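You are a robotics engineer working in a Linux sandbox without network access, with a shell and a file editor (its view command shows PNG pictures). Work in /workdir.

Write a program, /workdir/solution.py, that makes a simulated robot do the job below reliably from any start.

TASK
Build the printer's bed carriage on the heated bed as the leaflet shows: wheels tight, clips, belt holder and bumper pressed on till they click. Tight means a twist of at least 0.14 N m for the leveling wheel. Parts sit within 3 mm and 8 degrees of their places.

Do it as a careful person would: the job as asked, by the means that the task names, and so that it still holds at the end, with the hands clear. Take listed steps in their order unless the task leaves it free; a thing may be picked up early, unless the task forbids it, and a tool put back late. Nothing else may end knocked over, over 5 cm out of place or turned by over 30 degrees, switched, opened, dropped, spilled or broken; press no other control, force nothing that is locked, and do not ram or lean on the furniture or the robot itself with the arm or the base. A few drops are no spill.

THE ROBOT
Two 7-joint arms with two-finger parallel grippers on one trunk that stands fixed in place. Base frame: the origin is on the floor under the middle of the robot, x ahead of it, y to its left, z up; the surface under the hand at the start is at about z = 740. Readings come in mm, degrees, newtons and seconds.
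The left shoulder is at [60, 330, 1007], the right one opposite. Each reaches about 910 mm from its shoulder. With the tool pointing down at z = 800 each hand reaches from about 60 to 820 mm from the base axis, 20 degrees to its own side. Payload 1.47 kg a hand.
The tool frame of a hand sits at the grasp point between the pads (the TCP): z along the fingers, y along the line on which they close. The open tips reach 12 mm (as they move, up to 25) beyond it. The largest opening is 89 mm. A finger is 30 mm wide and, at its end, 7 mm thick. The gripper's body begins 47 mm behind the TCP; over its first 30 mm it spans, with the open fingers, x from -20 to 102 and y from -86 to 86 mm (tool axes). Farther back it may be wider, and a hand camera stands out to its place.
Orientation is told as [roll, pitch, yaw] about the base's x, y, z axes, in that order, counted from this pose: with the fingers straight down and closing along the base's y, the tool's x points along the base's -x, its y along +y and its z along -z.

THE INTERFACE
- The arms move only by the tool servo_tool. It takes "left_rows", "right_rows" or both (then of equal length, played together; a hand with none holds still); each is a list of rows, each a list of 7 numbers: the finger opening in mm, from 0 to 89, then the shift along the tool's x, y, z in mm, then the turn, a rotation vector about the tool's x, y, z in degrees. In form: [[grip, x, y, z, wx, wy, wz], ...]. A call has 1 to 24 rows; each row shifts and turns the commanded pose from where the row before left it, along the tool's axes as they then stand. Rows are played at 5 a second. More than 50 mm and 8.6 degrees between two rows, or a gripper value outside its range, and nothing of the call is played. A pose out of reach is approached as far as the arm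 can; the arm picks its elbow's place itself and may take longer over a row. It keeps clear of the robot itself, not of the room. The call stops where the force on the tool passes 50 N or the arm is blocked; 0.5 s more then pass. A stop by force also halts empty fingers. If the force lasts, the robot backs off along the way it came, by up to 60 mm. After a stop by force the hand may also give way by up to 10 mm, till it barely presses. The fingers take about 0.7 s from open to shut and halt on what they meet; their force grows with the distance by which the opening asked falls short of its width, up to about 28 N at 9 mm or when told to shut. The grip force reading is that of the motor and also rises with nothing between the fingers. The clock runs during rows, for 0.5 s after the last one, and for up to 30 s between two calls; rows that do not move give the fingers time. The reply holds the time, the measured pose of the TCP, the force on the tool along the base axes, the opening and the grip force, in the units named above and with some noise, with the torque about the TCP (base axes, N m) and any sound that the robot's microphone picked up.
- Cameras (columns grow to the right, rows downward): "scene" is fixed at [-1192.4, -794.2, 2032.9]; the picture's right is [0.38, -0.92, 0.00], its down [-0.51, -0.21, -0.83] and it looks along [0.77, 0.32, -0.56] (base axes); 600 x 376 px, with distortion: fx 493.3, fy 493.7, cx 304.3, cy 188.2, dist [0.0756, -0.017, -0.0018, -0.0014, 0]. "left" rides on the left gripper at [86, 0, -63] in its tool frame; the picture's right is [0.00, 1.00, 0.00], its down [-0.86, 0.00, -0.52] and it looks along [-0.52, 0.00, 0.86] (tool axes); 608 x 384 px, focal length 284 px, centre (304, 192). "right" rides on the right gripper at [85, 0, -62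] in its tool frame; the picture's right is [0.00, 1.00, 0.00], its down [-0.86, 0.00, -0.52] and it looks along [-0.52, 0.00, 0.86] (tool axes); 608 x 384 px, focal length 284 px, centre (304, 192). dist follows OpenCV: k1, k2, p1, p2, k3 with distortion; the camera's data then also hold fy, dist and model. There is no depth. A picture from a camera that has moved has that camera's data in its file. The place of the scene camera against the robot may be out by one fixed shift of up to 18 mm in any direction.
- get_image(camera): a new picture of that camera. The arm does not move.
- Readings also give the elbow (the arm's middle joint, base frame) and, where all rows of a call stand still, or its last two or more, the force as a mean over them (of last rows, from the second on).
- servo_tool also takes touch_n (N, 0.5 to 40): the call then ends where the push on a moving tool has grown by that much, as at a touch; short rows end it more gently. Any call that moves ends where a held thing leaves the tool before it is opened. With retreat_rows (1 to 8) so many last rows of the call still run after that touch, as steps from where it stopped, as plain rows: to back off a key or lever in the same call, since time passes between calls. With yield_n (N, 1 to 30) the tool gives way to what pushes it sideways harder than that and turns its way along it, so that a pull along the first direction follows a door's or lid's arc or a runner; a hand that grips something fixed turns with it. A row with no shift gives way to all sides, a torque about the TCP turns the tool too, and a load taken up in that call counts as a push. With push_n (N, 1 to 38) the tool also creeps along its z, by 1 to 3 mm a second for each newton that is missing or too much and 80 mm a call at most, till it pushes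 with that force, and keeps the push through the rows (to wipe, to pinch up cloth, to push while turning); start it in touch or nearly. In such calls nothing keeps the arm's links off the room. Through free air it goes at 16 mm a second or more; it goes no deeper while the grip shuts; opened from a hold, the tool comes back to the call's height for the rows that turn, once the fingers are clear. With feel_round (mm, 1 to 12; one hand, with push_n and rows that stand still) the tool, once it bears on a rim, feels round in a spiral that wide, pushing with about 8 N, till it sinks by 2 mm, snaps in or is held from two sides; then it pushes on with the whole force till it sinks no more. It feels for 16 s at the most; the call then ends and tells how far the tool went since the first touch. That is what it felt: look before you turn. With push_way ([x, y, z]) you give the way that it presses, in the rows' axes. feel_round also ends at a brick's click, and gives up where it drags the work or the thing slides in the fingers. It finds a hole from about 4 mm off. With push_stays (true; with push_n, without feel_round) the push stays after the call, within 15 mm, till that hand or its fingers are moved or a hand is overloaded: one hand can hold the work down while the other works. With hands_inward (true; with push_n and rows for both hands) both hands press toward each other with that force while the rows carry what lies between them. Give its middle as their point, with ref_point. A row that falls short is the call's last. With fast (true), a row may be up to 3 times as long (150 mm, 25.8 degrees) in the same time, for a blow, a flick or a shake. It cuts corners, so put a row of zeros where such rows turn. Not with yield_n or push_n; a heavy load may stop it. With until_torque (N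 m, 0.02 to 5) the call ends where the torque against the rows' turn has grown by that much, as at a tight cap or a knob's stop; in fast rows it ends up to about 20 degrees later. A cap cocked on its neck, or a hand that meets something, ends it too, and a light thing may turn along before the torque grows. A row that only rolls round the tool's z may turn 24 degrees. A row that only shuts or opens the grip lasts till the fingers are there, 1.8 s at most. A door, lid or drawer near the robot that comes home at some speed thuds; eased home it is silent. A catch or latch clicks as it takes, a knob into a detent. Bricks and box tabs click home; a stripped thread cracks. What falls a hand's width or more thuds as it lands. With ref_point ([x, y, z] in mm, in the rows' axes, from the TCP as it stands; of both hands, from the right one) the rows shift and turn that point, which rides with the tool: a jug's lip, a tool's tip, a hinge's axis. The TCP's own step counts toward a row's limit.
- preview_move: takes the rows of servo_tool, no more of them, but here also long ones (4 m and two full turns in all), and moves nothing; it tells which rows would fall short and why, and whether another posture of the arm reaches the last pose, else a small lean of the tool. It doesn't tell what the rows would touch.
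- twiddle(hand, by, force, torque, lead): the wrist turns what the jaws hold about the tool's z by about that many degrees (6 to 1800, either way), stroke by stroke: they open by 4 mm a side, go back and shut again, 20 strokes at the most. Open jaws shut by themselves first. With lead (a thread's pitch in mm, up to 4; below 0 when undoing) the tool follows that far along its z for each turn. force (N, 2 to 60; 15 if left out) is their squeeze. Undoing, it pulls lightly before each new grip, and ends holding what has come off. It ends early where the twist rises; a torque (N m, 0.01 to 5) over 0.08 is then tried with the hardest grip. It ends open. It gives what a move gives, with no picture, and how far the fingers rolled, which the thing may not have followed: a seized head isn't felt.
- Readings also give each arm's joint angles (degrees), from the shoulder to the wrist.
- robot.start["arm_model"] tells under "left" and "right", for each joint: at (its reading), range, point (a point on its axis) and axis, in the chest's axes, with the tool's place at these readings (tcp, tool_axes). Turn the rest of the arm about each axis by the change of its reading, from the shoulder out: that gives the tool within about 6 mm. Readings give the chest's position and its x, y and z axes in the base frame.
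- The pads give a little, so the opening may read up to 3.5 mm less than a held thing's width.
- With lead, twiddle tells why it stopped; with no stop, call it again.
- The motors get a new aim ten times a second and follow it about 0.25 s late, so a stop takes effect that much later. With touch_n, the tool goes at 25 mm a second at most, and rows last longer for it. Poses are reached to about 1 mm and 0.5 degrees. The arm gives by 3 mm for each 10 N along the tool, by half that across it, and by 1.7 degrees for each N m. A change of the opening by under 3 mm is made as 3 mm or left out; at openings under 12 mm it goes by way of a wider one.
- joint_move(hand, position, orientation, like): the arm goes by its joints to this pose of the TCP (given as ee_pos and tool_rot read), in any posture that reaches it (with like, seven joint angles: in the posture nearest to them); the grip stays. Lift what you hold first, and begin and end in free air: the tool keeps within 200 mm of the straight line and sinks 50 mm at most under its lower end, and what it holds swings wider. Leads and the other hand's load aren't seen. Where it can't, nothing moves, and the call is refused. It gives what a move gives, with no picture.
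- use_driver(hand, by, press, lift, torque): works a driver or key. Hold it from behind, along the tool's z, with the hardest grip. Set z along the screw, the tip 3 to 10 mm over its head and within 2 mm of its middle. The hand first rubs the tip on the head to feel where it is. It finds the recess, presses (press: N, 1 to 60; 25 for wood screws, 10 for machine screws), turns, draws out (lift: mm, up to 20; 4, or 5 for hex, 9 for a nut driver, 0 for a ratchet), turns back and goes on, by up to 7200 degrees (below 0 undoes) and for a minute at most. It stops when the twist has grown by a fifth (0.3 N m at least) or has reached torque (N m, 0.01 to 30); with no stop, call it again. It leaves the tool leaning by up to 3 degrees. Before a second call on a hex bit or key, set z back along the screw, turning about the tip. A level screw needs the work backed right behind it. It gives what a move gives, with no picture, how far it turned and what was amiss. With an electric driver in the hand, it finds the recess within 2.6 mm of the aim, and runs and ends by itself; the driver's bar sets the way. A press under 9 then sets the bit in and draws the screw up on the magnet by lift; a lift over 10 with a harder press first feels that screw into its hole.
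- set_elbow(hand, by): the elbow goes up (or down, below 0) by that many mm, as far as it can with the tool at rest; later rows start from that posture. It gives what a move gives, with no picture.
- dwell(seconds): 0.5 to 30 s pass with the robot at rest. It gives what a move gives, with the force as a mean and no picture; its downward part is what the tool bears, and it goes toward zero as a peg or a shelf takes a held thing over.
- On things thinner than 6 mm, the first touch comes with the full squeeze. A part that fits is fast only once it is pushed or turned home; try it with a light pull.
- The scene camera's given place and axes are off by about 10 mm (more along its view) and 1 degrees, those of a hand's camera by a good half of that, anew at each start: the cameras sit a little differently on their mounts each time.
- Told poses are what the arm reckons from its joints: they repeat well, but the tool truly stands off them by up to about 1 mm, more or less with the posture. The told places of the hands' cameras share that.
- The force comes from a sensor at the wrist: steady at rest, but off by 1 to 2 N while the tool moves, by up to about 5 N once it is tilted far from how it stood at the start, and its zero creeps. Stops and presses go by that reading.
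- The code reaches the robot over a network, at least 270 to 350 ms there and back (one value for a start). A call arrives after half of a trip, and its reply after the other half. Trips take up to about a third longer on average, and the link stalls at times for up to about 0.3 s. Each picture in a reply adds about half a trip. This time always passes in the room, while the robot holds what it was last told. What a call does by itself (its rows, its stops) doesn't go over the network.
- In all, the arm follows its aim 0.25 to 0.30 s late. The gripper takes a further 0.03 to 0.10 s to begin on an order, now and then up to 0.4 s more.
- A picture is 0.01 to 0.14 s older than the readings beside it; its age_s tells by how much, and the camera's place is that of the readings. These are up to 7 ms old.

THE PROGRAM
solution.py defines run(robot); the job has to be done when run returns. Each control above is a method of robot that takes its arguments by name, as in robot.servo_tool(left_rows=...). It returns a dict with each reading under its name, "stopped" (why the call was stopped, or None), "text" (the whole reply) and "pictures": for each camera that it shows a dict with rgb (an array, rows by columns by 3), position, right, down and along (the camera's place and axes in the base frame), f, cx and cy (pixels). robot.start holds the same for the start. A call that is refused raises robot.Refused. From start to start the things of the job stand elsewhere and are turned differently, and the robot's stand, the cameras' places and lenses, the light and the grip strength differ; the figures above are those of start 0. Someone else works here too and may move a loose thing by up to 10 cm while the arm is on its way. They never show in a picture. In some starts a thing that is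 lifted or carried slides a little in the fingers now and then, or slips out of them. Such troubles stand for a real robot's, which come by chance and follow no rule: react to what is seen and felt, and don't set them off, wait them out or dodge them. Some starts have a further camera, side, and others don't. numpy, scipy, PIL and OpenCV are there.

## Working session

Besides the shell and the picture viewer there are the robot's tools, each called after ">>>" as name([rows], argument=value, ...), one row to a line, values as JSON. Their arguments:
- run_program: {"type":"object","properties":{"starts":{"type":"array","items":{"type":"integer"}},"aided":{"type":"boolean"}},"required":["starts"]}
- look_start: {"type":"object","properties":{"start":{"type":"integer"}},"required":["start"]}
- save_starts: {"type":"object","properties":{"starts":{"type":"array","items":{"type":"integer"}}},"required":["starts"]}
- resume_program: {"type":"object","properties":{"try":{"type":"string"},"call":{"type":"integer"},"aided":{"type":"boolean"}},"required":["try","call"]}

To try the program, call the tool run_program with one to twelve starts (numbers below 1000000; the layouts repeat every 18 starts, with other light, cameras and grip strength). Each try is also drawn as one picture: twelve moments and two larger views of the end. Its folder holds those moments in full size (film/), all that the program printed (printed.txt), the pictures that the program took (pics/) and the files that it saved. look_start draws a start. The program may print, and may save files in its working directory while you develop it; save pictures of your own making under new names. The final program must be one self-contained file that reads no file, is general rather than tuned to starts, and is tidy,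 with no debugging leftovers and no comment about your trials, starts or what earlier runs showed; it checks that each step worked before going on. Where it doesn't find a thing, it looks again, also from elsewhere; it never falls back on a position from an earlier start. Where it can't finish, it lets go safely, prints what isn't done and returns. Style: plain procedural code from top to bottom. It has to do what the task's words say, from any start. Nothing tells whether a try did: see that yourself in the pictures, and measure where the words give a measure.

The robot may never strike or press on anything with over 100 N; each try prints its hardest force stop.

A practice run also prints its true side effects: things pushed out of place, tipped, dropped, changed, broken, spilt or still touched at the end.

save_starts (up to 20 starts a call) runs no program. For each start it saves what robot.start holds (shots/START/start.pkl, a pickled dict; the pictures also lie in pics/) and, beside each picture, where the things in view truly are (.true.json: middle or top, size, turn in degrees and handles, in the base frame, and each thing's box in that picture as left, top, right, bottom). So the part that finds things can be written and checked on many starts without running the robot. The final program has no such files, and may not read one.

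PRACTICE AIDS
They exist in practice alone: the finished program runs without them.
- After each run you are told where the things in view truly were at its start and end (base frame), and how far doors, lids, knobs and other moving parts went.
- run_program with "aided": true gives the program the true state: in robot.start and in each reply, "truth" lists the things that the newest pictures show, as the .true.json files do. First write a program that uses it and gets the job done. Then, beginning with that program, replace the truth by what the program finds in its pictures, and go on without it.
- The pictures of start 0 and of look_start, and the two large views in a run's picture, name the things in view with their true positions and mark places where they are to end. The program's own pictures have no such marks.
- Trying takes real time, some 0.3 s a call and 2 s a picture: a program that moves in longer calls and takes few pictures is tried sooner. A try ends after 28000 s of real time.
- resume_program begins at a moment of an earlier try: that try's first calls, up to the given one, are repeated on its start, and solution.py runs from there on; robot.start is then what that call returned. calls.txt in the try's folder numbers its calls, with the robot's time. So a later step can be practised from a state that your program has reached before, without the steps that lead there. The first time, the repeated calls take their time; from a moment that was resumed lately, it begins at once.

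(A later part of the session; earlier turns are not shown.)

```bash
cd /workdir && cat src/k_job.py && cat tmp/tr.sh tmp/drop.py tmp/trace.py build.sh
```

```text
# ---------------------------------------------------------------- the job

# The leaflet's steps: the part, what it goes on, and its pose there.
STEPS = ([("cover", "bed", level(*CORNERS[0], 0))]
         + [("tall spacer", "bed", level(*corner, 0)) for corner in CORNERS[1:]]
         + [("short spacer", "bed", level(*CORNERS[0], 3)), ("plate", "bed", level(0, 0, 18))]
         + [("wheel", "plate", level(*corner, 4)) for corner in CORNERS]
         + [("bearing", "plate", level(*seat, 6)) for seat in SEATS]
         + [("clip", "plate", level(*seat, 4)) for seat in SEATS]
         + [("bumper", "plate", level(-85, 0, 4)), ("holder", "plate", level(0, 0, 4))])
STRAY = 0.2
BED_VIEWS = ((240, 0, 35), (220, 120, 25), (190, 30, 0), (230, -90, 15))
SURVEYS = ((((-120, 130), (130, 130), (130, 390), (-120, 390)), 0, 40),
           (((-170, 20), (-170, 260), (0, 260), (170, 260), (170, 20), (20, 500)), 40, 20),
           (((-150, 130), (150, 130), (150, 400), (-150, 400), (0, 620)), -50, 30))


def missing(kind):
    """How many parts of this kind are not accounted for."""
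    return sum(step[0] == kind for step in STEPS) - sum(thing["kind"] == kind for thing in cell["things"])


def survey(hand, spots, twist, lean):
    """Pictures of the table on one hand's side of the bed."""
    for ahead, aside in spots:
        try:
            yield look_at(hand, carry(only("bed")["place"], (ahead, sign_of(hand) * aside, TABLE - BED_TOP)), 270,
                          sign_of(hand) * twist, lean)
        except Snag:
            continue


def find_workplace():
    """Find the bed and the leaflet, calibrate both hand cameras on the bed, and find everything else."""
    for hand in HANDS:
        move(hand, shifted(tool(hand), parking(hand)[:3, 3] - tool(hand)[:3, 3]))
        straighten(hand, parking(hand))
    wide = {hand: look_at(hand, (600, sign_of(hand) * 130, TABLE), 360, sign_of(hand) * 20, 50) for hand in HANDS}
    bed = new_thing("bed", find_bed(wide.values())[1], "fixed")
    new_thing("leaflet", find_leaflet(wide.values())[1], "fixed")
    plate = new_thing("plate", find_plate(wide.values(), TABLE + REST_HEIGHT)[1], "loose")
    pictures = []
    for hand in reversed(HANDS):
        target = carry(bed["place"], (-20, 20 * sign_of(hand), 0))
        views = [look_at(hand, target, distance, sign_of(hand) * twist, lean) for distance, twist, lean in BED_VIEWS]
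        table = list(survey(hand, *SURVEYS[0]))
        cell["mount"][hand], bed["place"] = calibrate([wide[hand], *views, *table[:2]], cell["mount"][hand],
                                                      bed["place"])
        cell["wood"][hand] = np.median([wood_colour(picture) for picture in table], 0)
        pictures += [dict(picture, camera=picture["tool"] @ cell["mount"][hand]) for picture in views + table]
    plate["place"] = find_plate(pictures, TABLE + REST_HEIGHT)[1]
    new_thing("rest", raised(plate["place"], -REST_HEIGHT), "fixed")
    new_thing("rack", find_rack(pictures, bed["place"])[1], "fixed")
    for picture in pictures:
        note_parts(picture)
    look_for(COLOURS)
    cell["area"] = ConvexHull([middle_of(thing)[:2] for thing in things_that_are("loose") + [bed]]).equations


def pictures_of_bed():
    """Steep pictures of the bed from above its corners and its middle."""
    for ahead, aside in ((-60, 60), (60, 60), (0, 0), (60, -60), (-60, -60)):
        spot = carry(only("bed")["place"], (ahead, aside, 0))
        try:
            yield look_at(nearer_hand(only("bed")["place"][:3, 3]), spot, 220, 0, 30)
        except Snag:
            continue


def look_for(kinds):
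    """Look where parts went missing, on the bed, and all over the table, until none of these kinds is short."""
    if cell["lost"]:
        while cell["lost"]:
            spot = cell["lost"].pop()
            note_parts(look_at(nearer_hand(spot), spot, 250, 0, 25))
    for kind in kinds:
        if missing(kind) > 0 and len(kinds) == 1:
            pictures = list(pictures_of_bed())
            for picture in pictures:
                note_parts(picture)
            if missing(kind) > 0:
                score, place = find_stray(kind, pictures)
                if score > STRAY:
                    new_thing(kind, place, "loose")
    for (spots, twist, lean), hand in itertools.product(SURVEYS[1:] + SURVEYS[:1], reversed(HANDS)):
        pictures = survey(hand, spots, twist, lean)
        while any(missing(kind) > 0 for kind in kinds) and (picture := next(pictures, None)):
            note_parts(picture)
    for thing in loose_parts():
        thing.setdefault("doubtful", len(kinds) == 1)


def recover():
    """Get the hand that was at work free and empty."""
    hand, held = cell["busy"], cell["held"]
    cell["aim"][hand] = tool(hand)
    if held and reading(hand, "width") > 4:
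        move(hand, raised(tool(hand), 30), stride=6)
        try:
            set_down(held["place"])
            return
        except Snag:
            if reading(hand, "width") > 4:
                touch_down(hand, raised(tool(hand), TABLE - tool(hand)[2, 3]), 2.5)
    if held:
        cell["held"] = None
        cell["lost"].append(np.array([*tool(hand)[:2, 3], TABLE]))
    set_grip(hand, max(cell["grip"][hand], reading(hand, "width") + 8))
    move(hand, raised(tool(hand), 40), stride=6)


def bring(kind, base, offset):
    """Bring a part of this kind to its place, if need be by way of the table; returns the part."""
    for _ in range(4):
        if cell["lost"] or not things_that_are("loose", kind):
            look_for([kind])
        if not things_that_are("loose", kind):
            raise Snag(f"no {kind} is to be seen")
        plan = plan_next_move(kind, base["place"] @ offset)
        cell["failed"].append(plan["start"] @ plan["grasp"])
        pick(plan)
        cell["failed"][-1] = plan["goal"] @ plan["grasp"]
        part = seat(base, inverse(base["place"]) @ plan["goal"]) if plan["seating"] else set_down(plan["goal"])
        cell["failed"].pop()
        if plan["seating"]:
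            return part
    raise Snag(f"no hold lets the {kind} go in")


def install(kind, base, offset):
    """Do one step of the leaflet, with new tries after whatever goes wrong."""
    part = None
    for _ in range(8):
        try:
            if not any(thing is part for thing in things_that_are("fitted")):
                part = bring(kind, base, offset)
            check_place(part)
            if kind == "wheel":
                tighten(part)
            if kind in ("clip", "bumper", "holder"):
                press(part)
            return
        except Snag as snag:
            print(f"{snag}: trying again")
            recover()
    raise Snag(f"the {kind} could not be fitted")


def run(robot):
    cell.update(robot=robot, reply=robot.start, things=[], held=None, busy="left", clicked=False, failed=[],
                lost=[], wood={})
    cell.update(aim={hand: tool(hand) for hand in HANDS}, grip={hand: WIDE_OPEN for hand in HANDS},
                mount={hand: told_mount(hand) for hand in HANDS})
    steps = list(STEPS)
    try:
        find_workplace()
        while steps:
            kind, base, offset = steps[0]
            install(kind, only(base), offset)
            steps.pop(0)
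    except (Snag, robot.Refused) as trouble:
        print(f"Stopped: {trouble}. Not done: {', '.join(step[0] for step in steps)}.")
    for hand in HANDS:
        park(hand)
#!/bin/bash
# tr.sh RUN START a b [width]
grep -v twist /workdir/runs/$1_start$2/trace.txt | awk -v a=$3 -v b=$4 '$1>=a && $1<=b' | sed -e "s/stopped in row//; s/; cp now lies.*//; s/; cp is n.*//; s/np.float64//; s/array//; s/<run_path>.Snag: //; s/{'push_n': 6, 'feel_round': 4, 'push_way': \[[^]]*\]}/FEEL/; s/{'touch_n': \([0-9.]*\)}/T\1/; s/the \(left\|right\) tool went since the first touch/went/; s/(\(left\|right\) hand)://; s/  */ /g" | cut -c1-${5:-200}


# ---- development: let parts fall over the bed
RNG=np.random.default_rng();DONE=set();_seat=seat
def tighten(w): pass
def seat(base,offset):
    H=cell['held'];h=H['hand'];k=H['kind'];key=(k,tuple(np.round(offset[:2,3])))
    if key not in DONE and k!='plate' and RNG.random()<{'wheel':.35,'tall spacer':.35,'clip':.4,'bearing':.6}.get(k,.8):
        DONE.add(key);goal=raised(base['place']@offset@inverse(H['grasp']),ENTRIES[k][0]+12)
        P=route(h,goal);ok=[i for i,p in enumerate(P) if np.abs(p[:2,3]-only('bed')['place'][:2,3]).max()<115]
        play(h,P[:RNG.choice(ok)+1]);tr('DROP',k,tool(h)[:3,3]-only('bed')['place'][:3,3]);set_grip(h,H['width']+12);set_grip(h,0)
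        raise Snag('dropped')
    DONE.add(key)
    return _seat(base,offset)
_install=install
def install(k,b,o):
    try: _install(k,b,o)
    except Snag as e:
        tr('GAVE UP',e)
        if k in('cover','plate') or 'spacer' in k: raise
        new_thing(k,level(1200,800,740),'gone')
_look=look_for
def look_for(kinds):
    if len(kinds)==1 and not cell['lost'] and cell.get('looked')==NSTEP(): raise Snag('still not seen')
    cell['looked']=NSTEP();_look(kinds)
def NSTEP(): return len(things_that_are('fitted'))+len(things_that_are('gone'))


# ---- development tracing (not part of the final program)
import pickle,time,traceback
np.set_printoptions(precision=1,suppress=True,linewidth=200)
LOG=[];TR=open('trace.txt','w');NCALL=[0]
def tr(*a):
    print('%4d %4.0f'%(NCALL[0],cell['reply']['clock']),*a,file=TR,flush=True)
def extra(r):
    return ' '.join(l[:170] for l in r['text'].split('\n') if not l.startswith(('left_','right_','chest','clock','head','left joints','right joints','stops so far')))
def near_truth(at):
    T=[t for t in (cell.get('truth') or []) if 'centre' in t]
    if not T: return ''
    t=min(T,key=lambda t:length(np.array(t['centre'])-at));return 'TRUE %s %s y%s t%s'%(t['name'][-7:],np.array(t['centre'])-at,t.get('yaw'),t.get('tilt'))
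class Spy:
    def __init__(s,r): s.r=r;s.start=r.start;s.Refused=r.Refused
    def __getattr__(s,k):
        def call(**kw):
            NCALL[0]+=1
            r=getattr(s.r,k)(**kw)
            if k=='get_image': cell['truth']=r.get('truth');return r
            h=kw.get('hand') or ('left' if 'left_rows' in kw else 'right');e=extra(r);cell['reply']=r
            if e.strip() and (k!='joint_move' or r['stopped']): tr('   >',h[0],tool(h)[:3,3],'F',force_on(h),'w',r[h+'_width'],{a:b for a,b in kw.items() if 'rows' not in a},e.replace('the commanded pose','cp').replace('the force on the tool changed by as much as was asked','touch')[:150])
            return r
        return call
def wrapf(name,before=None,after=None):
    f=globals()[name]
    def g(*a,**k):
        if before: before(*a,**k)
        r=f(*a,**k)
        if after: after(r,*a,**k)
        return r
    globals()[name]=g
def keep(p,h):
    LOG.append({k:v for k,v in p.items() if k!='smooth'}|{'blockers':list(p['blockers']),'truth':cell.get('truth'),'call':NCALL[0],'held':cell['held'] and {k:v for k,v in cell['held'].items() if k!='shape'},'things':[{k:v for k,v in t.items() if k!='shape'} for t in cell['things']]})
wrapf('take_picture',after=keep)
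wrapf('install',before=lambda k,b,o:(tr('==',k,o[:2,3]),STATES.__setitem__(NCALL[0],pickle.dumps({a:b for a,b in cell.items() if a not in('robot','reply','things','truth')}|{'things':[{k:v for k,v in t.items() if k!='shape'} for t in cell['things']]}))))
STATES={}
wrapf('plan_next_move',after=lambda p,*a:tr('plan',p['hand'],'seat' if p['seating'] else 'RELAY',p['start'][:3,3],p['goal'][:3,3],'lean %.0f/%.0f cost %.1f'%(lean_of(p['start']@p['grasp']),lean_of(p['goal']@p['grasp']),p['cost'])))
def _meas(r,p,t,s):
    tr('measure',t['kind'],None if r is None else (r[:3,3]-t['place'][:3,3],turn_of(r@inverse(t['place']))[2].round(1)),near_truth(middle_of(dict(t,place=t['place'] if r is None else r))))
wrapf('measure',after=_meas)
def true_in_hand(h):
    H=cell['held'];T=[t for t in (cell.get('truth') or []) if 'centre' in t and H['kind'] in t['name']]
    if not T: return None
    t=min(T,key=lambda t:length(np.array(t['centre'])-tool(h)[:3,3]));return carry(inverse(tool(h)),t['centre']),wrap(t['yaw']-tilt_and_side(tool(h))[1]),t.get('tilt')
def _pk(r,p):
    h=p['hand'];tr('held w',reading(h,'width'));take_picture(h);cell['t0']=true_in_hand(h)
wrapf('pick',after=_pk)
def slid(h):
    a,b=cell.get('t0'),true_in_hand(h)
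    if a and b: tr('SLID' if abs((b[0]-a[0])[2])>1.8 or length(b[0]-a[0])>3.5 else 'kept',cell['held']['kind'],b[0]-a[0],'yaw %.0f'%wrap(b[1]-a[1]),'tilt',a[2],b[2],'w',reading(h,'width'))
def _lg(h,place,state):
    if state=='loose': take_picture(h);slid(h)
wrapf('let_go',before=_lg)
wrapf('enter',before=lambda h,*a:slid(h),after=lambda r,h,g,*a:tr('enter',r,tool(h)[:3,3]-g[:3,3]))
wrapf('mean_twist',after=lambda r,h,p:tr('twist %.2f'%r,force_on(h)))
wrapf('turning_range',after=lambda r,w:tr('turn',r[0],'%.0f %.0f lean %.0f'%(r[2],r[3],lean_of(r[1]))))
wrapf('recover',before=lambda:tr('RECOVER',traceback.format_exc().strip().split('\n')[-1]))
wrapf('ease',before=lambda h,u:tr('ease',force_on(h)-u) if length(force_on(h)-u)>8 else 0)
wrapf('find_workplace',after=lambda r:tr('found',only('bed')['place'][:3,3],{k:missing(k) for k in COLOURS if missing(k)}))
_run=run
def run(robot):
    try: _run(Spy(robot))
    except BaseException:
        tr(traceback.format_exc());raise
    finally:
        tr('END');pickle.dump(LOG,open('log.pkl','wb'));pickle.dump(STATES,open('states.pkl','wb'))
wrapf('find_stray',after=lambda r,k,p:tr('stray',k,'%.2f'%r[0],middle_of({'shape':SHAPES[k],'place':r[1]})-only('bed')['place'][:3,3],rest_of(k,r[1]),near_truth(middle_of({'shape':SHAPES[k],'place':r[1]}))))
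#!/bin/bash
# build.sh [extra files]: the program, with development tracing if files are given
cat src/[a-y]_*.py "$@" > solution.py; python3 -m pyflakes solution.py 2>/dev/null | head; python3 -c "import ast;ast.parse(open('solution.py').read())"
```

```bash
cd /workdir && cat src/e_arms.py
```

```text
# ---------------------------------------------------------------- what stands where, and where a hand fits

SHOULDERS = {"left": np.array([60.0, 330.0, 1007.0]), "right": np.array([60.0, -330.0, 1007.0])}
UPPER_ARM, FOREARM, WRIST_OFFSET, HAND_LENGTH = 297.7, 351.2, 76.0, 247.0
FINGERS_DOWN = pose(turn=(180, 0, 0))
WIDE_OPEN = 89.0
FINGER = model([box((-15, 15), (0, 7), (-12, 0)), box((-15, 15), (0, 13), (-50, -12))], (), 3.0)
LINKAGE = model([body([(x, y, z) for x in (-10, 10) for y, z in ((0, -47), (13, -47), (46, -72), (30, -95))])],
                (), 12.0)
PALM = model([box((-25, 25), (-50, 50), (-90, -44)), box((-37, 37), (-48, 48), (-200, -90)),
              box((-56, -30), (-16, 16), (-118, -84)), box((76, 108), (-16, 16), (-98, -56))], (), 14.0)
MAP_CORNER, MAP_SIZE = np.array([0, -900]), (1300, 1800)
cell = {}


class Snag(Exception):
    """A step went wrong in a way that calls for a new look and a new try."""


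def new_thing(kind, place, state, **more):
    thing = {"kind": kind, "shape": SHAPES.get(kind), "place": place, "state": state, "quality": 0.0, **more}
    cell["things"].append(thing)
    return thing


def forget(thing):
    cell["things"] = [other for other in cell["things"] if other is not thing]


def things_that_are(state, kind=None):
    return [thing for thing in cell["things"] if thing["state"] == state and kind in (None, thing["kind"])]


def only(kind):
    return next(thing for thing in cell["things"] if thing["kind"] == kind)


def middle_of(thing):
    points = thing["shape"]["points"]
    return carry(thing["place"], (points.min(0) + points.max(0)) / 2)


def height_map(margin, without=None):
    """The top of everything on the table, mm by mm, grown sideways by the margin.

    The back of the table, beyond the farthest of the job's things, counts as cluttered.
    """
    heights = np.full(MAP_SIZE, TABLE, np.float32)
    solids = [carry(thing["place"], each["points"]) for thing in cell["things"] if thing is not without
              for each in thing["shape"]["bodies"]]
    for points in sorted(solids, key=lambda points: points[:, 2].max()):
        outline = cv2.convexHull(np.round(4 * (points[:, :2] - MAP_CORNER)[:, ::-1]).astype(np.int32))
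        cv2.fillConvexPoly(heights, outline, points[:, 2].max(), shift=2)
        cv2.polylines(heights, [outline], True, points[:, 2].max(), int(2 * margin), shift=2)
    backs = [carry(thing["place"], thing["shape"]["points"])[:, 0].max() for thing in cell["things"]
             if thing["kind"] != "leaflet"]
    clutter = int(max(backs, default=MAP_SIZE[0]) + 70 - margin)
    heights[clutter:] = np.maximum(heights[clutter:], TABLE + 70)
    return heights


def height_at(heights, points):
    cells = np.round(points[..., :2] - MAP_CORNER).astype(int).clip(0, np.array(MAP_SIZE) - 1)
    return heights[cells[..., 0], cells[..., 1]]


def headroom(heights, poses, points):
    """For each pose, how far the points that ride with it stay above the map."""
    world = points.astype(np.float32) @ poses[:, :3, :3].transpose(0, 2, 1) + poses[:, None, :3, 3]
    return (world[..., 2] - height_at(heights, world)).min(1)


def tip_reach(opening):
    """How far the finger tips stand beyond the TCP."""
    return 25.0 - 12.8 * ((opening - 18) / 71) ** 2


def on_both_fingers(points, opening):
    return np.vstack([(points + (0, opening / 2, tip_reach(opening))) * (1, side, 1) for side in SIDES])


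def hand_points(opening):
    return np.vstack([PALM["at"], on_both_fingers(LINKAGE["at"], opening)])


def wrists_of(hand, poses):
    """The middle of the wrist, and the twist of the last joint, for each pose."""
    axis = poses[:, :3, 2]
    flange = poses[:, :3, 3] - HAND_LENGTH * axis
    away = (flange - SHOULDERS[hand]) * (1, 1, 0)
    away /= np.linalg.norm(away, axis=1, keepdims=True)
    away -= ((away * axis).sum(1) / (1 - axis[:, 2]))[:, None] * (axis - UP)
    twists = np.arctan2((away * poses[:, :3, 1]).sum(1), (away * poses[:, :3, 0]).sum(1))
    return flange - WRIST_OFFSET * away, np.degrees(twists)


def arm_strain(hand, poses):
    """How awkward each pose, and the place above it, is for the arm: endless if out of reach."""
    wrists, twists = wrists_of(hand, poses)
    spans = [np.linalg.norm(wrists + lift * UP - SHOULDERS[hand], axis=1) for lift in (0, 50)]
    near, far = np.min(spans, 0), np.max(spans, 0)
    idle = other_hand(hand)
    apart = np.min([np.linalg.norm((poses[:, :3, 3] - back * poses[:, :3, 2] - spot)[:, :2], axis=1)
                    for back in (0, HAND_LENGTH + 40) for spot in (SHOULDERS[idle], parking(idle)[:3, 3])], 0)
    cost = (np.maximum(far - 620, 0) / 15 + np.maximum(210 - near, 0) / 30 + np.maximum(380 - apart, 0) / 40
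            + np.maximum(np.abs(twists) - 100, 0) / 30 + np.abs(twists) / 500)
    return np.where((far < 644) & (near > 148) & (apart > 280) & (np.abs(twists) < 165) & (wrists[:, 0] > 90),
                    cost, np.inf)


def clearance_maps(without=None):
    return {margin: height_map(margin, without) for margin in (1, 5, 10, 22)}


def strain(hand, poses, openings, maps):
    """The arm's strain plus a cost for passing close to things: endless where the hand does not fit."""
    cost = arm_strain(hand, poses)
    chosen = np.flatnonzero(np.isfinite(cost))
    poses = poses[chosen]
    fingers = np.vstack([on_both_fingers(FINGER["at"], opening) for opening in openings])
    bulk = hand_points(max(openings))
    wrists = wrists_of(hand, poses)[0]
    fits = ((headroom(maps[1], poses, fingers) > 0.8) & (headroom(maps[10], poses, bulk) > 7)
            & (wrists[:, 2] - height_at(maps[22], wrists) > 70))
    tight = 1.5 * (headroom(maps[5], poses, fingers) < 0.8) + 1.5 * (headroom(maps[22], poses, bulk) < 14)
    cost[chosen] += np.where(fits, tight, np.inf)
    return cost


# ---------------------------------------------------------------- moving the arms

def order(control, **arguments):
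    cell["reply"] = getattr(cell["robot"], control)(**arguments)
    cell["clicked"] |= "heard: snap" in cell["reply"]["text"]
    return cell["reply"]


def reading(hand, name):
    return cell["reply"][f"{hand}_{name}"]


def tool(hand):
    matrix = pose(reading(hand, "ee_pos"))
    turned = Rotation.from_euler("xyz", reading(hand, "tool_rot"), degrees=True).as_matrix()
    matrix[:3, :3] = turned @ np.diag([-1, 1, -1])
    return matrix


def hand_pose(position, side, lean=0.0):
    """The tool with its camera toward the bearing side; a lean above 0 lifts the camera."""
    return level(*position, side) @ pose(turn=(0, -lean, 0)) @ FINGERS_DOWN


def sign_of(hand):
    return float(np.sign(SHOULDERS[hand][1]))


def other_hand(hand):
    return HANDS[hand == "left"]


def outward(hand, position):
    return bearing_of(np.asarray(position)[:2] - SHOULDERS[hand][:2])


def tilt_and_side(matrix):
    """The turn that tilts the tool from straight down, and its camera's bearing before that."""
    tilt = turn_between(-UP, matrix[:3, 2])
    return tilt, bearing_of(pose(turn=-tilt)[:3, :3] @ matrix[:3, 0])


def wrist_twist(hand, matrix):
    return float(wrists_of(hand, matrix[None])[1][0])


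def line_between(start, goal, stride, spins=0):
    """Poses along the straight line, with so many whole turns added to the shortest one."""
    tilts, sides = zip(tilt_and_side(start), tilt_and_side(goal))
    swing = wrap(sides[1] - sides[0]) + 360 * spins
    way = goal[:3, 3] - start[:3, 3]
    count = int(max(length(way) / stride, (length(tilts[1] - tilts[0]) + abs(swing)) / 8.3)) + 1
    return [pose(start[:3, 3] + k * way, tilts[0] + k * (tilts[1] - tilts[0]))
            @ hand_pose((0, 0, 0), sides[0] + k * swing) for k in np.arange(1, count + 1) / count]


def play(hand, poses, grip=None, **options):
    """Send the hand through closely spaced poses; true if it got to the last."""
    if grip is not None:
        cell["grip"][hand] = float(np.clip(grip, 0, WIDE_OPEN))
    steps = [inverse(one) @ other for one, other in zip([cell["aim"][hand], *poses], poses)]
    rows = [[float(value) for value in (cell["grip"][hand], *step[:3, 3], *turn_of(step))] for step in steps]
    for first in range(0, len(rows), 24):
        reply = order("servo_tool", **{f"{hand}_rows": rows[first:first + 24]}, **options)
        if reply["stopped"] or "out of reach" in reply["text"]:
            cell["aim"][hand] = tool(hand)
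            return False
    cell["aim"][hand] = poses[-1]
    return True


def lines_through(start, goals, stride):
    poses = [start]
    for goal in goals:
        poses += line_between(poses[-1], goal, stride)
    return poses[1:]


def move(hand, *goals, stride=45.0, **options):
    return play(hand, lines_through(cell["aim"][hand], goals, stride), **options)


def set_grip(hand, opening):
    move(hand, cell["aim"][hand], grip=opening)


def settle(hand, goal, within=0.5):
    """Go to the goal and correct the aim until the measured pose meets it."""
    move(hand, goal)
    for _ in range(3):
        miss = inverse(tool(hand)) @ goal
        if flat_gap(tool(hand), goal) < within and length(miss[:3, 3]) < 0.9 and length(turn_of(miss)) < within + 0.15:
            break
        move(hand, cell["aim"][hand] @ pose(0.85 * miss[:3, 3], 0.7 * turn_of(miss)))
    cell["aim"][hand] = goal


def upright_posture(hand, matrix):
    """Joint angles for a tool that points straight down, with the elbow up."""
    out = length(matrix[:2, 3] - SHOULDERS[hand][:2]) - WRIST_OFFSET
    up = matrix[2, 3] + HAND_LENGTH - SHOULDERS[hand][2]
    span, slope = np.hypot(out, up), np.degrees(np.arctan2(out, up))
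    upper, fore = (np.degrees(np.arccos(np.clip((one ** 2 + span ** 2 - other ** 2) / (2 * one * span), -1, 1)))
                   for one, other in ((UPPER_ARM, FOREARM), (FOREARM, UPPER_ARM)))
    shoulder = slope - upper - 10.2
    elbow = slope + fore + 12.8 - shoulder
    return [float(angle) for angle in (-sign_of(hand) * outward(hand, matrix[:3, 3]), shoulder, 0, elbow, 0,
                                       180 - shoulder - elbow, sign_of(hand) * wrist_twist(hand, matrix))]


def straighten(hand, goal):
    """Turn the hand to the goal by the joints, which also puts the elbow up."""
    order("joint_move", hand=hand, position=goal[:3, 3].tolist(), like=upright_posture(hand, goal),
          orientation=[0.0, 0.0, float(wrap(bearing_of(goal[:3, 0]) + 180))])
    cell["aim"][hand] = tool(hand)


def calmed(matrix):
    """The pose with its tilt cut down to one at which the wrist spins safely."""
    tilt, side = tilt_and_side(matrix)
    return pose(matrix[:3, 3], tilt * min(1, 35 / max(length(tilt), 1))) @ hand_pose((0, 0, 0), side)


def route(hand, goal):
    """Poses to the goal that spin the wrist within its range and pass low over all that is in the way."""
    start = cell["aim"][hand]
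    twist = sign_of(hand) * reading(hand, "joint angles")[6]
    twist += wrap(wrist_twist(hand, start) - twist)
    swing = wrist_twist(hand, goal) - twist + outward(hand, goal[:3, 3]) - outward(hand, start[:3, 3])
    spins = round((swing - wrap(tilt_and_side(goal)[1] - tilt_and_side(start)[1])) / 360)
    poses = np.array([start, *line_between(start, calmed(start), 40),
                      *line_between(calmed(start), calmed(goal), 40, spins), *line_between(calmed(goal), goal, 40)])
    points = [hand_points(cell["grip"][hand]), on_both_fingers(FINGER["points"], reading(hand, "width"))]
    if cell["held"]:
        points.append(carry(cell["held"]["grasp"], cell["held"]["shape"]["at"][::5]))
    heights = np.maximum(height_map(25), TABLE + 18)
    offsets = wrists_of(hand, poses)[0] - SHOULDERS[hand]
    spans = np.linalg.norm(offsets[:, :2], axis=1)
    within_reach = spans.clip(160, np.sqrt(644 ** 2 - offsets[:, 2] ** 2))
    poses[1:, :2, 3] += (offsets[:, :2] * (within_reach / spans - 1)[:, None])[1:]
    rises = maximum_filter1d(np.maximum(12 - headroom(heights, poses, np.vstack(points)), 0), 3)
    return lines_through(start, [raised(each, rise) for each, rise in zip(poses, rises)] + [goal],
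                         30 if cell["held"] else 48)


def follow(hand, goal, grip=None):
    if not play(hand, route(hand, goal), grip):
        raise Snag(f"the {hand} hand was stopped on its way")


def waypoint(hand, matrix):
    """An upright pose near this one, high, within easy reach and well short of the leaflet."""
    spot = np.array([*matrix[:2, 3], np.clip(matrix[2, 3], 900, 1000)])
    for leaflet in things_that_are("fixed", "leaflet"):
        spot -= max(0, carry(inverse(leaflet["place"]), spot)[0] + 90) * leaflet["place"][:3, 0]
    away = outward(hand, spot)
    spot[:2] = (SHOULDERS[hand] + np.clip(length((spot - SHOULDERS[hand])[:2]), 280, 600) * heading(away))[:2]
    return hand_pose(spot, away + np.clip(wrist_twist(hand, matrix), -150, 150))


def go_empty(hand, goal, grip):
    """Take an empty hand to a pose; on a long way, or if the elbow has wandered, by the joints."""
    misfit = np.abs(np.array(reading(hand, "joint angles")) - upright_posture(hand, waypoint(hand, goal)))
    if misfit[[0, 2]].max() > 45 or misfit[6] > 120:
        follow(hand, waypoint(hand, cell["aim"][hand]))
        straighten(hand, waypoint(hand, goal))
    follow(hand, goal, grip)


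def parking(hand):
    return hand_pose((300, sign_of(hand) * 560, 1000), sign_of(hand) * 45)


def park(hand):
    if flat_gap(tool(hand), parking(hand)) > 20:
        go_empty(hand, parking(hand), WIDE_OPEN)


def travel(hand, goal, grip):
    """Take an empty hand to a pose in free air, with the other one out of its way."""
    park(other_hand(hand))
    cell["busy"] = hand
    go_empty(hand, goal, grip)
```

```bash
cd /workdir && grep -n "== clip" runs/030_start4/trace.txt runs/030_start15/trace.txt; tmp/tr.sh 030 15 800 960 190 | head -60
```

```text
runs/030_start4/trace.txt:238: 870 1843 == clip [34.3 42. ]
runs/030_start4/trace.txt:341:1151 2378 == clip [  0. -42.]
runs/030_start4/trace.txt:373:1237 2546 == clip [-34.3  42. ]
runs/030_start15/trace.txt:233: 835 1650 == clip [34.3 42. ]
runs/030_start15/trace.txt:332:1120 2183 == clip [  0. -42.]
runs/030_start15/trace.txt:422:1345 2593 == clip [-34.3  42. ]
 801 1591 measure bearing (([ 3. , -1.7, -0. ]), (0.8)) TRUE bearing [ 0. -0.3 0.5] y-30.0 t23
 806 1600 held w 24.0
 809 1604 measure plate (([-0.1, 0. , -0. ]), (0.2)) TRUE e plate [-0.4 0.1 0.3] y-90.0 t0
 809 1604 kept bearing [-0. -0.1 -1.1] yaw 0 tilt 23 23 w 24.0
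 812 1610 > l [591.4 -41.9 805.4] F [-0.3 1.9 1.4] w 24.0 T4.0 14 touch
 812 1610 enter True [-0.2 -0. 0.2]
 816 1615 measure bearing (([ 0.5, -0.2, 0.3]), (-0.1)) TRUE bearing [-1. -0.7 -0.7] y-90.0 t22
 816 1615 == bearing [-34.3 42. ]
 816 1615 plan left seat [419.1 -94.7 740. ] [557. 41.8 773. ] lean -0/0 cost 0.9
 818 1618 measure bearing (([ 0. , 0.1, -0. ]), (1.1)) TRUE bearing [-0.1 -0.3 0.5] y150.0 t13
 822 1626 held w 24.0
 825 1629 measure plate (([0.6, 0.2, 0. ]), (-0.1)) TRUE e plate [-1.1 -0.1 0.2] y-90.0 t0
 825 1629 kept bearing [0.9 0.6 0.5] yaw -0 tilt 13 13 w 24.0
 830 1638 > l [558.4 42.4 807.8] F [-0.4 1.8 0.8] w 24.0 T4.0 12 touch
 831 1646 > l [556.4 42.6 805.5] F [0.3 1.5 1.3] w 24.0 FEEL went: [-2.2, 0.7, 0.2] 3 it sank and bears again, or is held from two sides
 831 1646 enter True [-1.3 0. 0.1]
 835 1650 measure bearing (([-1.2, 0.3, 0.1]), (-0.0)) TRUE bearing [-0.5 0.6 -0.6] y90.0 t20
 835 1650 == clip [34.3 42. ]
 835 1650 plan right RELAY [ 584.9 -157.8 748. ] [420. -35. 740.] lean -30/60 cost 7.0
 842 1668 measure clip (([ 1.2, 0.7, -0. ]), (-0.3)) TRUE ng clip [0.2 0.2 0.1] y80.0 t90
 848 1677 held w 30.1
 853 1690 > r [400.1 -46.6 767.6] F [-0.7 0. -0.8] w 30.1 T3 11 touch
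 854 1690 kept clip [ 0.3 0.7 -0.6] yaw -1 tilt 90 1 w 30.1
 857 1694 plan right seat [420. -35. 740.] [626.3 42.2 771. ] lean 0/0 cost 0.6
 861 1703 measure clip (([-0.3, -0.7, -0. ]), (0.2)) TRUE ng clip [ 0.3 -0.3 0. ] y120.0 t0
 866 1712 held w 29.6
 869 1716 measure plate (([-0.6, -0.4, 0. ]), (0.1)) TRUE e plate [-0.5 0.3 0.2] y-90.0 t0
 869 1716 kept clip [ 0.3 -0.5 -0. ] yaw -0 tilt 0 0 w 29.6
 872 1722 > r [625.8 41.7 807.3] F [-1.1 0. -0.6] w 29.6 T4.0 10 touch
 873 1731 > r [625.1 39.6 803.7] F [-0.4 1.2 0. ] w 29.6 FEEL went: [-1.2, -2.1, -3.8] 3 it sank and bears again, or is held from two sides; cp is
 873 1731 enter True [-0.9 -2.3 1.3]
 877 1735 measure clip (([-1.8, -2.3, -1.6]), (-0.1)) TRUE bearing [ 2.2 1.4 -0.4] y-90.0 t41
 880 1743 > r [625.6 41.9 819.2] F [-0.8 0.1 -0.5] w 0.0 T4.0 11 touch
 881 1744 RECOVER the clip does not click
 883 1748 plan right seat [625.6 41.9 771. ] [625.6 41.9 771. ] lean 0/0 cost 0.2
 885 1751 measure clip (([-0.9, -2.2, -0. ]), (-1.8)) TRUE ng clip [0.3 0.4 1. ] y90.0 t0
 889 1758 held w 29.6
 892 1761 measure plate (([-0.5, -1.2, -0. ]), (-0.2)) TRUE e plate [ 0. -0.5 0.2] y-90.0 t0
 892 1761 kept clip [ 0.2 0.2 -0.7] yaw -0 tilt 0 0 w 29.6
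 897 1769 > r [625.3 40.9 806.3] F [-1. -0.2 -0.5] w 29.6 T4.0 12 touch
 898 1786 > r [623.5 40.2 802.4] F [ 6.9 -1.1 5.7] w 29.6 FEEL went: [-1.9, -0.7, -3.8]
 898 1786 ease [ 7.6 -0.9 6.8]
 906 1795 enter True [-1.5 0.1 -0.1]
 910 1799 measure clip (([-2.2, -0.2, -0.7]), (-0.1)) TRUE ng clip [0.9 0.7 1.7] y90.0 t0
 915 1809 > r [625.6 40.4 818.9] F [-0.6 -0.1 -0.1] w 0.0 T4.0 14 touch
 916 1811 RECOVER the clip does not click
 918 1814 plan right seat [625.2 40.5 771. ] [625.2 40.5 771. ] lean 0/0 cost 0.2
 920 1817 measure clip (([-2.2, -0.2, -0. ]), (-1.3)) TRUE ng clip [1. 0.7 1. ] y90.0 t0
 927 1827 held w 29.6
 930 1829 measure plate (([-0.7, -0.3, 0. ]), (-0.0)) TRUE e plate [ 0.7 -0.2 0.2] y-90.0 t0
 930 1829 kept clip [-0.1 -0.4 0.2] yaw 1 tilt 0 0 w 29.6
 935 1838 > r [624.1 40.6 806. ] F [-0.8 0. -0.7] w 29.6 T4.0 13 touch
 936 1855 > r [622.3 41.8 802.1] F [ 4. -6.5 5.6] w 29.6 FEEL went: [-2.0, 1.2, -3.9]
 936 1855 ease [ 5.1 -6.2 6.2]
 944 1863 enter True [-1.9 2.3 -0.2]
 948 1868 measure clip (([-1.7, 0.8, -2.2]), (-0.1)) TRUE bearing [2.2 2. 0.2] y-90.0 t37
 954 1879 > r [624.4 39.9 819. ] F [-0.7 -0.3 0. ] w 0.0 T4.0 14 touch
 955 1881 RECOVER the clip does not click
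 957 1884 plan right seat [624.5 40.2 771. ] [624.5 40.2 771. ] lean 0/0 cost 0.2
 959 1887 measure clip (([-1.2, 1.4, -0. ]), (-2.0)) TRUE ng clip [0.6 0.3 1. ] y89.0 t0
```

```bash
cd /workdir && cat src/i_plan.py
```

```text
# ---------------------------------------------------------------- choosing how to take a part and where to put it

# Where the pads pinch: the middle, the turn of the closing line from y, the width, and half the face's size.
# Only the first grip leaves the part free to go into its seat.
GRIPS = {"cover": [((11, -32, 8), 90, 20, (10, 8)), ((11, -32.5, 8), 0, 25, (10, 8))],
         "tall spacer": [((0, 0, 9), 0, 16, (4, 9))],
         "short spacer": [((0, 0, 7.5), 0, 16, (4, 7.5))],
         "plate": [((0, 0, 2), 90, 25, (12, 2))],
         "wheel": [((0, 0, 7), 0, 38, (10, 7))],
         "bearing": [((0, 0, 7.5), 90, 24, (6, 6)), ((0, 0, 7.5), 0, 15, (12, 4))],
         "clip": [((0, 0, 11), 0, 30, (8, 11)), ((0, 0, 11), 90, 16, (15, 11))],
         "bumper": [((0, 0, 8), 0, 16, (4, 8))],
         "holder": [((0, 0, 10), 90, 18, (12, 10)), ((0, 0, 5), 0, 30, (9, 5))]}
# How high above a part's underside the finger tips have to stay: where it lies loose, and in its seat.
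FLOORS = {"cover": (4.2, 4.2), "tall spacer": (2.5, 2.5), "short spacer": (2.5, 2.5), "plate": (-3, -4),
          "wheel": (2.5, 2.5), "bearing": (2.5, 7), "clip": (1.5, 6.5), "bumper": (2.5, 4), "holder": (2.5, 4)}
GAP = 13.0
RELAY_COST = 3.0


def lean_of(matrix):
    return float(np.degrees(np.arctan2(matrix[2, 0], -matrix[2, 2])))


def rest_of(kind, place):
    return int(np.argmax([rest[2, :3] @ place[2, :3] for rest, _ in RESTS[kind]]))


def alike(kind, place):
    """The poses in which the part looks the same as in this one."""
    rest, period = RESTS[kind][rest_of(kind, place)]
    ground = place @ inverse(resting(kind, rest, (0, 0, 0), 0))
    return np.array([ground @ resting(kind, rest, (0, 0, 0), turn) for turn in range(0, 360, max(period, 15))])


@functools.cache
def grasps(kind, grip, rests, seating):
    """Poses of the tool on the part that suit both rests, each as deep as it may go, and their costs."""
    middle, turn, width, half = GRIPS[kind][grip]
    frame, tip = level(*middle, turn), tip_reach(width)
    stands = [resting(kind, RESTS[kind][rest][0], (0, 0, 0), 0) for rest in rests]
    face = carry(frame, list(itertools.product(np.linspace(-1, 1, 9) * half[0], [0], np.linspace(-1, 1, 9) * half[1])))
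    backs = np.array(list(itertools.product(range(-14, 15), [0], np.arange(-tip - 8, -tip + 20, 0.5))))
    poses, costs = [], []
    for angle, flip in itertools.product(range(0, 360, 5), (0, 180)):
        turned = frame @ pose(turn=(0, angle, 0)) @ hand_pose((0, 0, 0), flip)
        leans = np.array([lean_of(stand @ turned) for stand in stands])
        if any(abs((stand @ turned)[2, 1]) > 0.1 for stand in stands) or leans.min() < -36 or leans.max() > 66:
            continue
        touched = carry(inverse(turned), face) - backs[:, None]
        shares = (ramp(np.abs(touched[..., 0]), 15, 13) * ramp(touched[..., 2], tip + 0.5, tip - 1.5)).mean(1)
        clear = [np.min([carry(stand @ turned, backs + (15 * side, 0, tip))[:, 2] for side in SIDES], 0) - floor
                 for stand, floor in zip(stands, (FLOORS[kind][0], FLOORS[kind][seating]))]
        for extra in (0, 4, 8):
            worth = shares * (clear[0] > extra - 0.01) * (clear[1] > -0.01)
            best = (worth - 0.004 * np.abs(backs[:, 0]) + 0.0001 * backs[:, 2]).argmax()
            if worth[best] > 0.2 + 0.1 * seating and (kind != "plate" or abs(leans[0]) < 21):
                poses.append(turned @ pose(backs[best]))
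                costs.append(2 * max(0, 0.7 - worth[best]) + 0.015 * np.abs(leans).sum() + 0.5 * grip + 0.4 * extra
                             + 0.1 * seating * max(0, abs(leans[1]) - 20))
    return np.array(poses), np.array(costs)


def grasp_costs(hand, part, places, poses, width, maps):
    """The cost of each grasp on each of the part's places, higher where such a grasp has failed."""
    tools = (places[:, None] @ poses).reshape(-1, 4, 4)
    costs = strain(hand, tools, (width + 3, width + GAP), maps)
    for failed in cell["failed"]:
        near = np.linalg.norm(tools[:, :3, 3] - failed[:3, 3], axis=1) < 25
        costs += 1.5 * near * ((tools[:, :3, :3] * failed[:3, :3]).sum((1, 2)) > 2.75)
    return costs.reshape(len(places), len(poses))


def best_transfer(part, start, goal, seating, maps):
    """The cheapest way to take a part from one pose to another in a single hold."""
    kind, best = part["kind"], {"cost": np.inf}
    starts, goals = alike(kind, start), alike(kind, goal)
    for grip, hand in itertools.product(range(1 if seating else len(GRIPS[kind])), HANDS):
        poses, costs = grasps(kind, grip, (rest_of(kind, start), rest_of(kind, goal)), seating)
        if len(poses):
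            width = GRIPS[kind][grip][2]
            taking, giving = (grasp_costs(hand, part, ends, poses, width, maps) for ends in (starts, goals))
            costs = costs + taking.min(0) + giving.min(0) + flat_gap(start, goal) / 500 + 0.3 * (hand != cell["busy"])
            k = costs.argmin()
            if costs[k] < best["cost"]:
                best = {"cost": costs[k], "part": part, "hand": hand, "grasp": poses[k], "width": width,
                        "start": starts[taking[:, k].argmin()], "goal": goals[giving[:, k].argmin()],
                        "seating": seating}
    return best


def relay_spots(without):
    """A few bare spots among the things on the table that both hands reach with ease."""
    spots = VIEW_GRID[::6, ::6].reshape(-1, 3) + TABLE * UP
    spots = spots[(spots[:, :2] @ cell["area"][:, :2].T + cell["area"][:, 2]).max(1) < 0]
    reaches = np.array([np.linalg.norm((spots - SHOULDERS[hand])[:, :2], axis=1) for hand in HANDS])
    costs = np.abs(reaches - 480).max(0) + 60 * (height_at(height_map(60, without), spots) > TABLE)
    costs[height_at(height_map(42, without), spots) > TABLE] = np.inf
    chosen = []
    while len(chosen) < 7 and np.isfinite(costs.min()):
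        chosen.append(spots[costs.argmin()])
        costs[np.linalg.norm(spots - chosen[-1], axis=1) < 80] = np.inf
    return chosen


def best_relay(part, goal, maps):
    """The first leg of the cheapest way to the goal with new holds taken on the table."""
    kind, best = part["kind"], {"cost": np.inf}
    wanted = rest_of(kind, goal)
    rests = [wanted] if rest_of(kind, part["place"]) == wanted else [wanted, 1 - wanted, rest_of(kind, part["place"])]
    for rest, spot in itertools.product(dict.fromkeys(rests), relay_spots(part)):
        relays = RELAY_COST if rest == wanted else 2.5 * RELAY_COST
        for yaw in range(0, RESTS[kind][rest][1], 30):
            between = resting(kind, RESTS[kind][rest][0], spot, yaw)
            first = best_transfer(part, part["place"], between, False, maps)
            if first["cost"] + relays < best["cost"]:
                onward = goal if rest == wanted else resting(kind, RESTS[kind][wanted][0], spot, yaw)
                cost = first["cost"] + relays + best_transfer(part, between, onward, rest == wanted, maps)["cost"]
                if cost < best["cost"]:
                    best = dict(first, cost=cost)
    return best


def plan_next_move(kind, goal):
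    """Which part to take toward the goal, with which hand, and how.

    A part that has fallen may lie askew: it comes first, and is put down flat before it is fitted.
    """
    parts = things_that_are("loose", kind)
    maps = [(part, clearance_maps(part)) for part in [part for part in parts if part.get("doubtful")] or parts]
    plans = [best_transfer(part, part["place"], goal, True, each) for part, each in maps if not part.get("doubtful")]
    if kind != "plate" and all(plan["cost"] > RELAY_COST + 3 for plan in plans):
        plans += [best_relay(part, goal, each) for part, each in maps]
    plan = min(plans, key=lambda plan: plan["cost"])
    if np.isinf(plan["cost"]):
        raise Snag(f"no hand can take the {kind}")
    return plan


def turning_range(wheel):
    """The hand, its grasp and the bearings between which it turns a wheel farthest in one stroke."""
    maps, best = clearance_maps(wheel), (30.0, None)
    for hand, (grasp, cost) in itertools.product(HANDS, zip(*grasps("wheel", 0, (0, 0), True))):
        if -1 < lean_of(grasp) < 16 and grasp[0, 0] > 0 and cost < 1.5:
            sides = outward(hand, wheel["place"][:3, 3]) + np.arange(-130, 131, 5)
            tools = np.array([level(*wheel["place"][:3, 3], side) @ grasp for side in sides])
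            ends = np.flatnonzero(np.diff(np.r_[False, strain(hand, tools, (38, 38 + GAP), maps) < 2.9, False]))
            for first, last in zip(sides[ends[::2]], sides[ends[1::2] - 1]):
                worth = last - first - 5 * lean_of(grasp) + 20 * (hand == cell["busy"])
                if worth > best[0]:
                    best = (worth, (hand, grasp, last, first))
    if best[1] is None:
        raise Snag("no hand can turn the wheel")
    return best[1]


def pressing_pose(part):
    """The hand, and the pose in which its shut finger tips stand on top of a part."""
    top = carry(part["place"], part["shape"]["points"][:, 2].max() * UP) + tip_reach(0) * UP
    poses = np.array([hand_pose(top, side) for side in range(0, 360, 15)])
    maps = clearance_maps(part)
    costs = np.array([strain(hand, poses, [0], maps) + 0.5 * (hand != cell["busy"]) for hand in HANDS])
    if np.isinf(costs.min()):
        raise Snag(f"no hand can press the {part['kind']}")
    hand, k = np.unravel_index(costs.argmin(), costs.shape)
    return HANDS[hand], poses[k]
```

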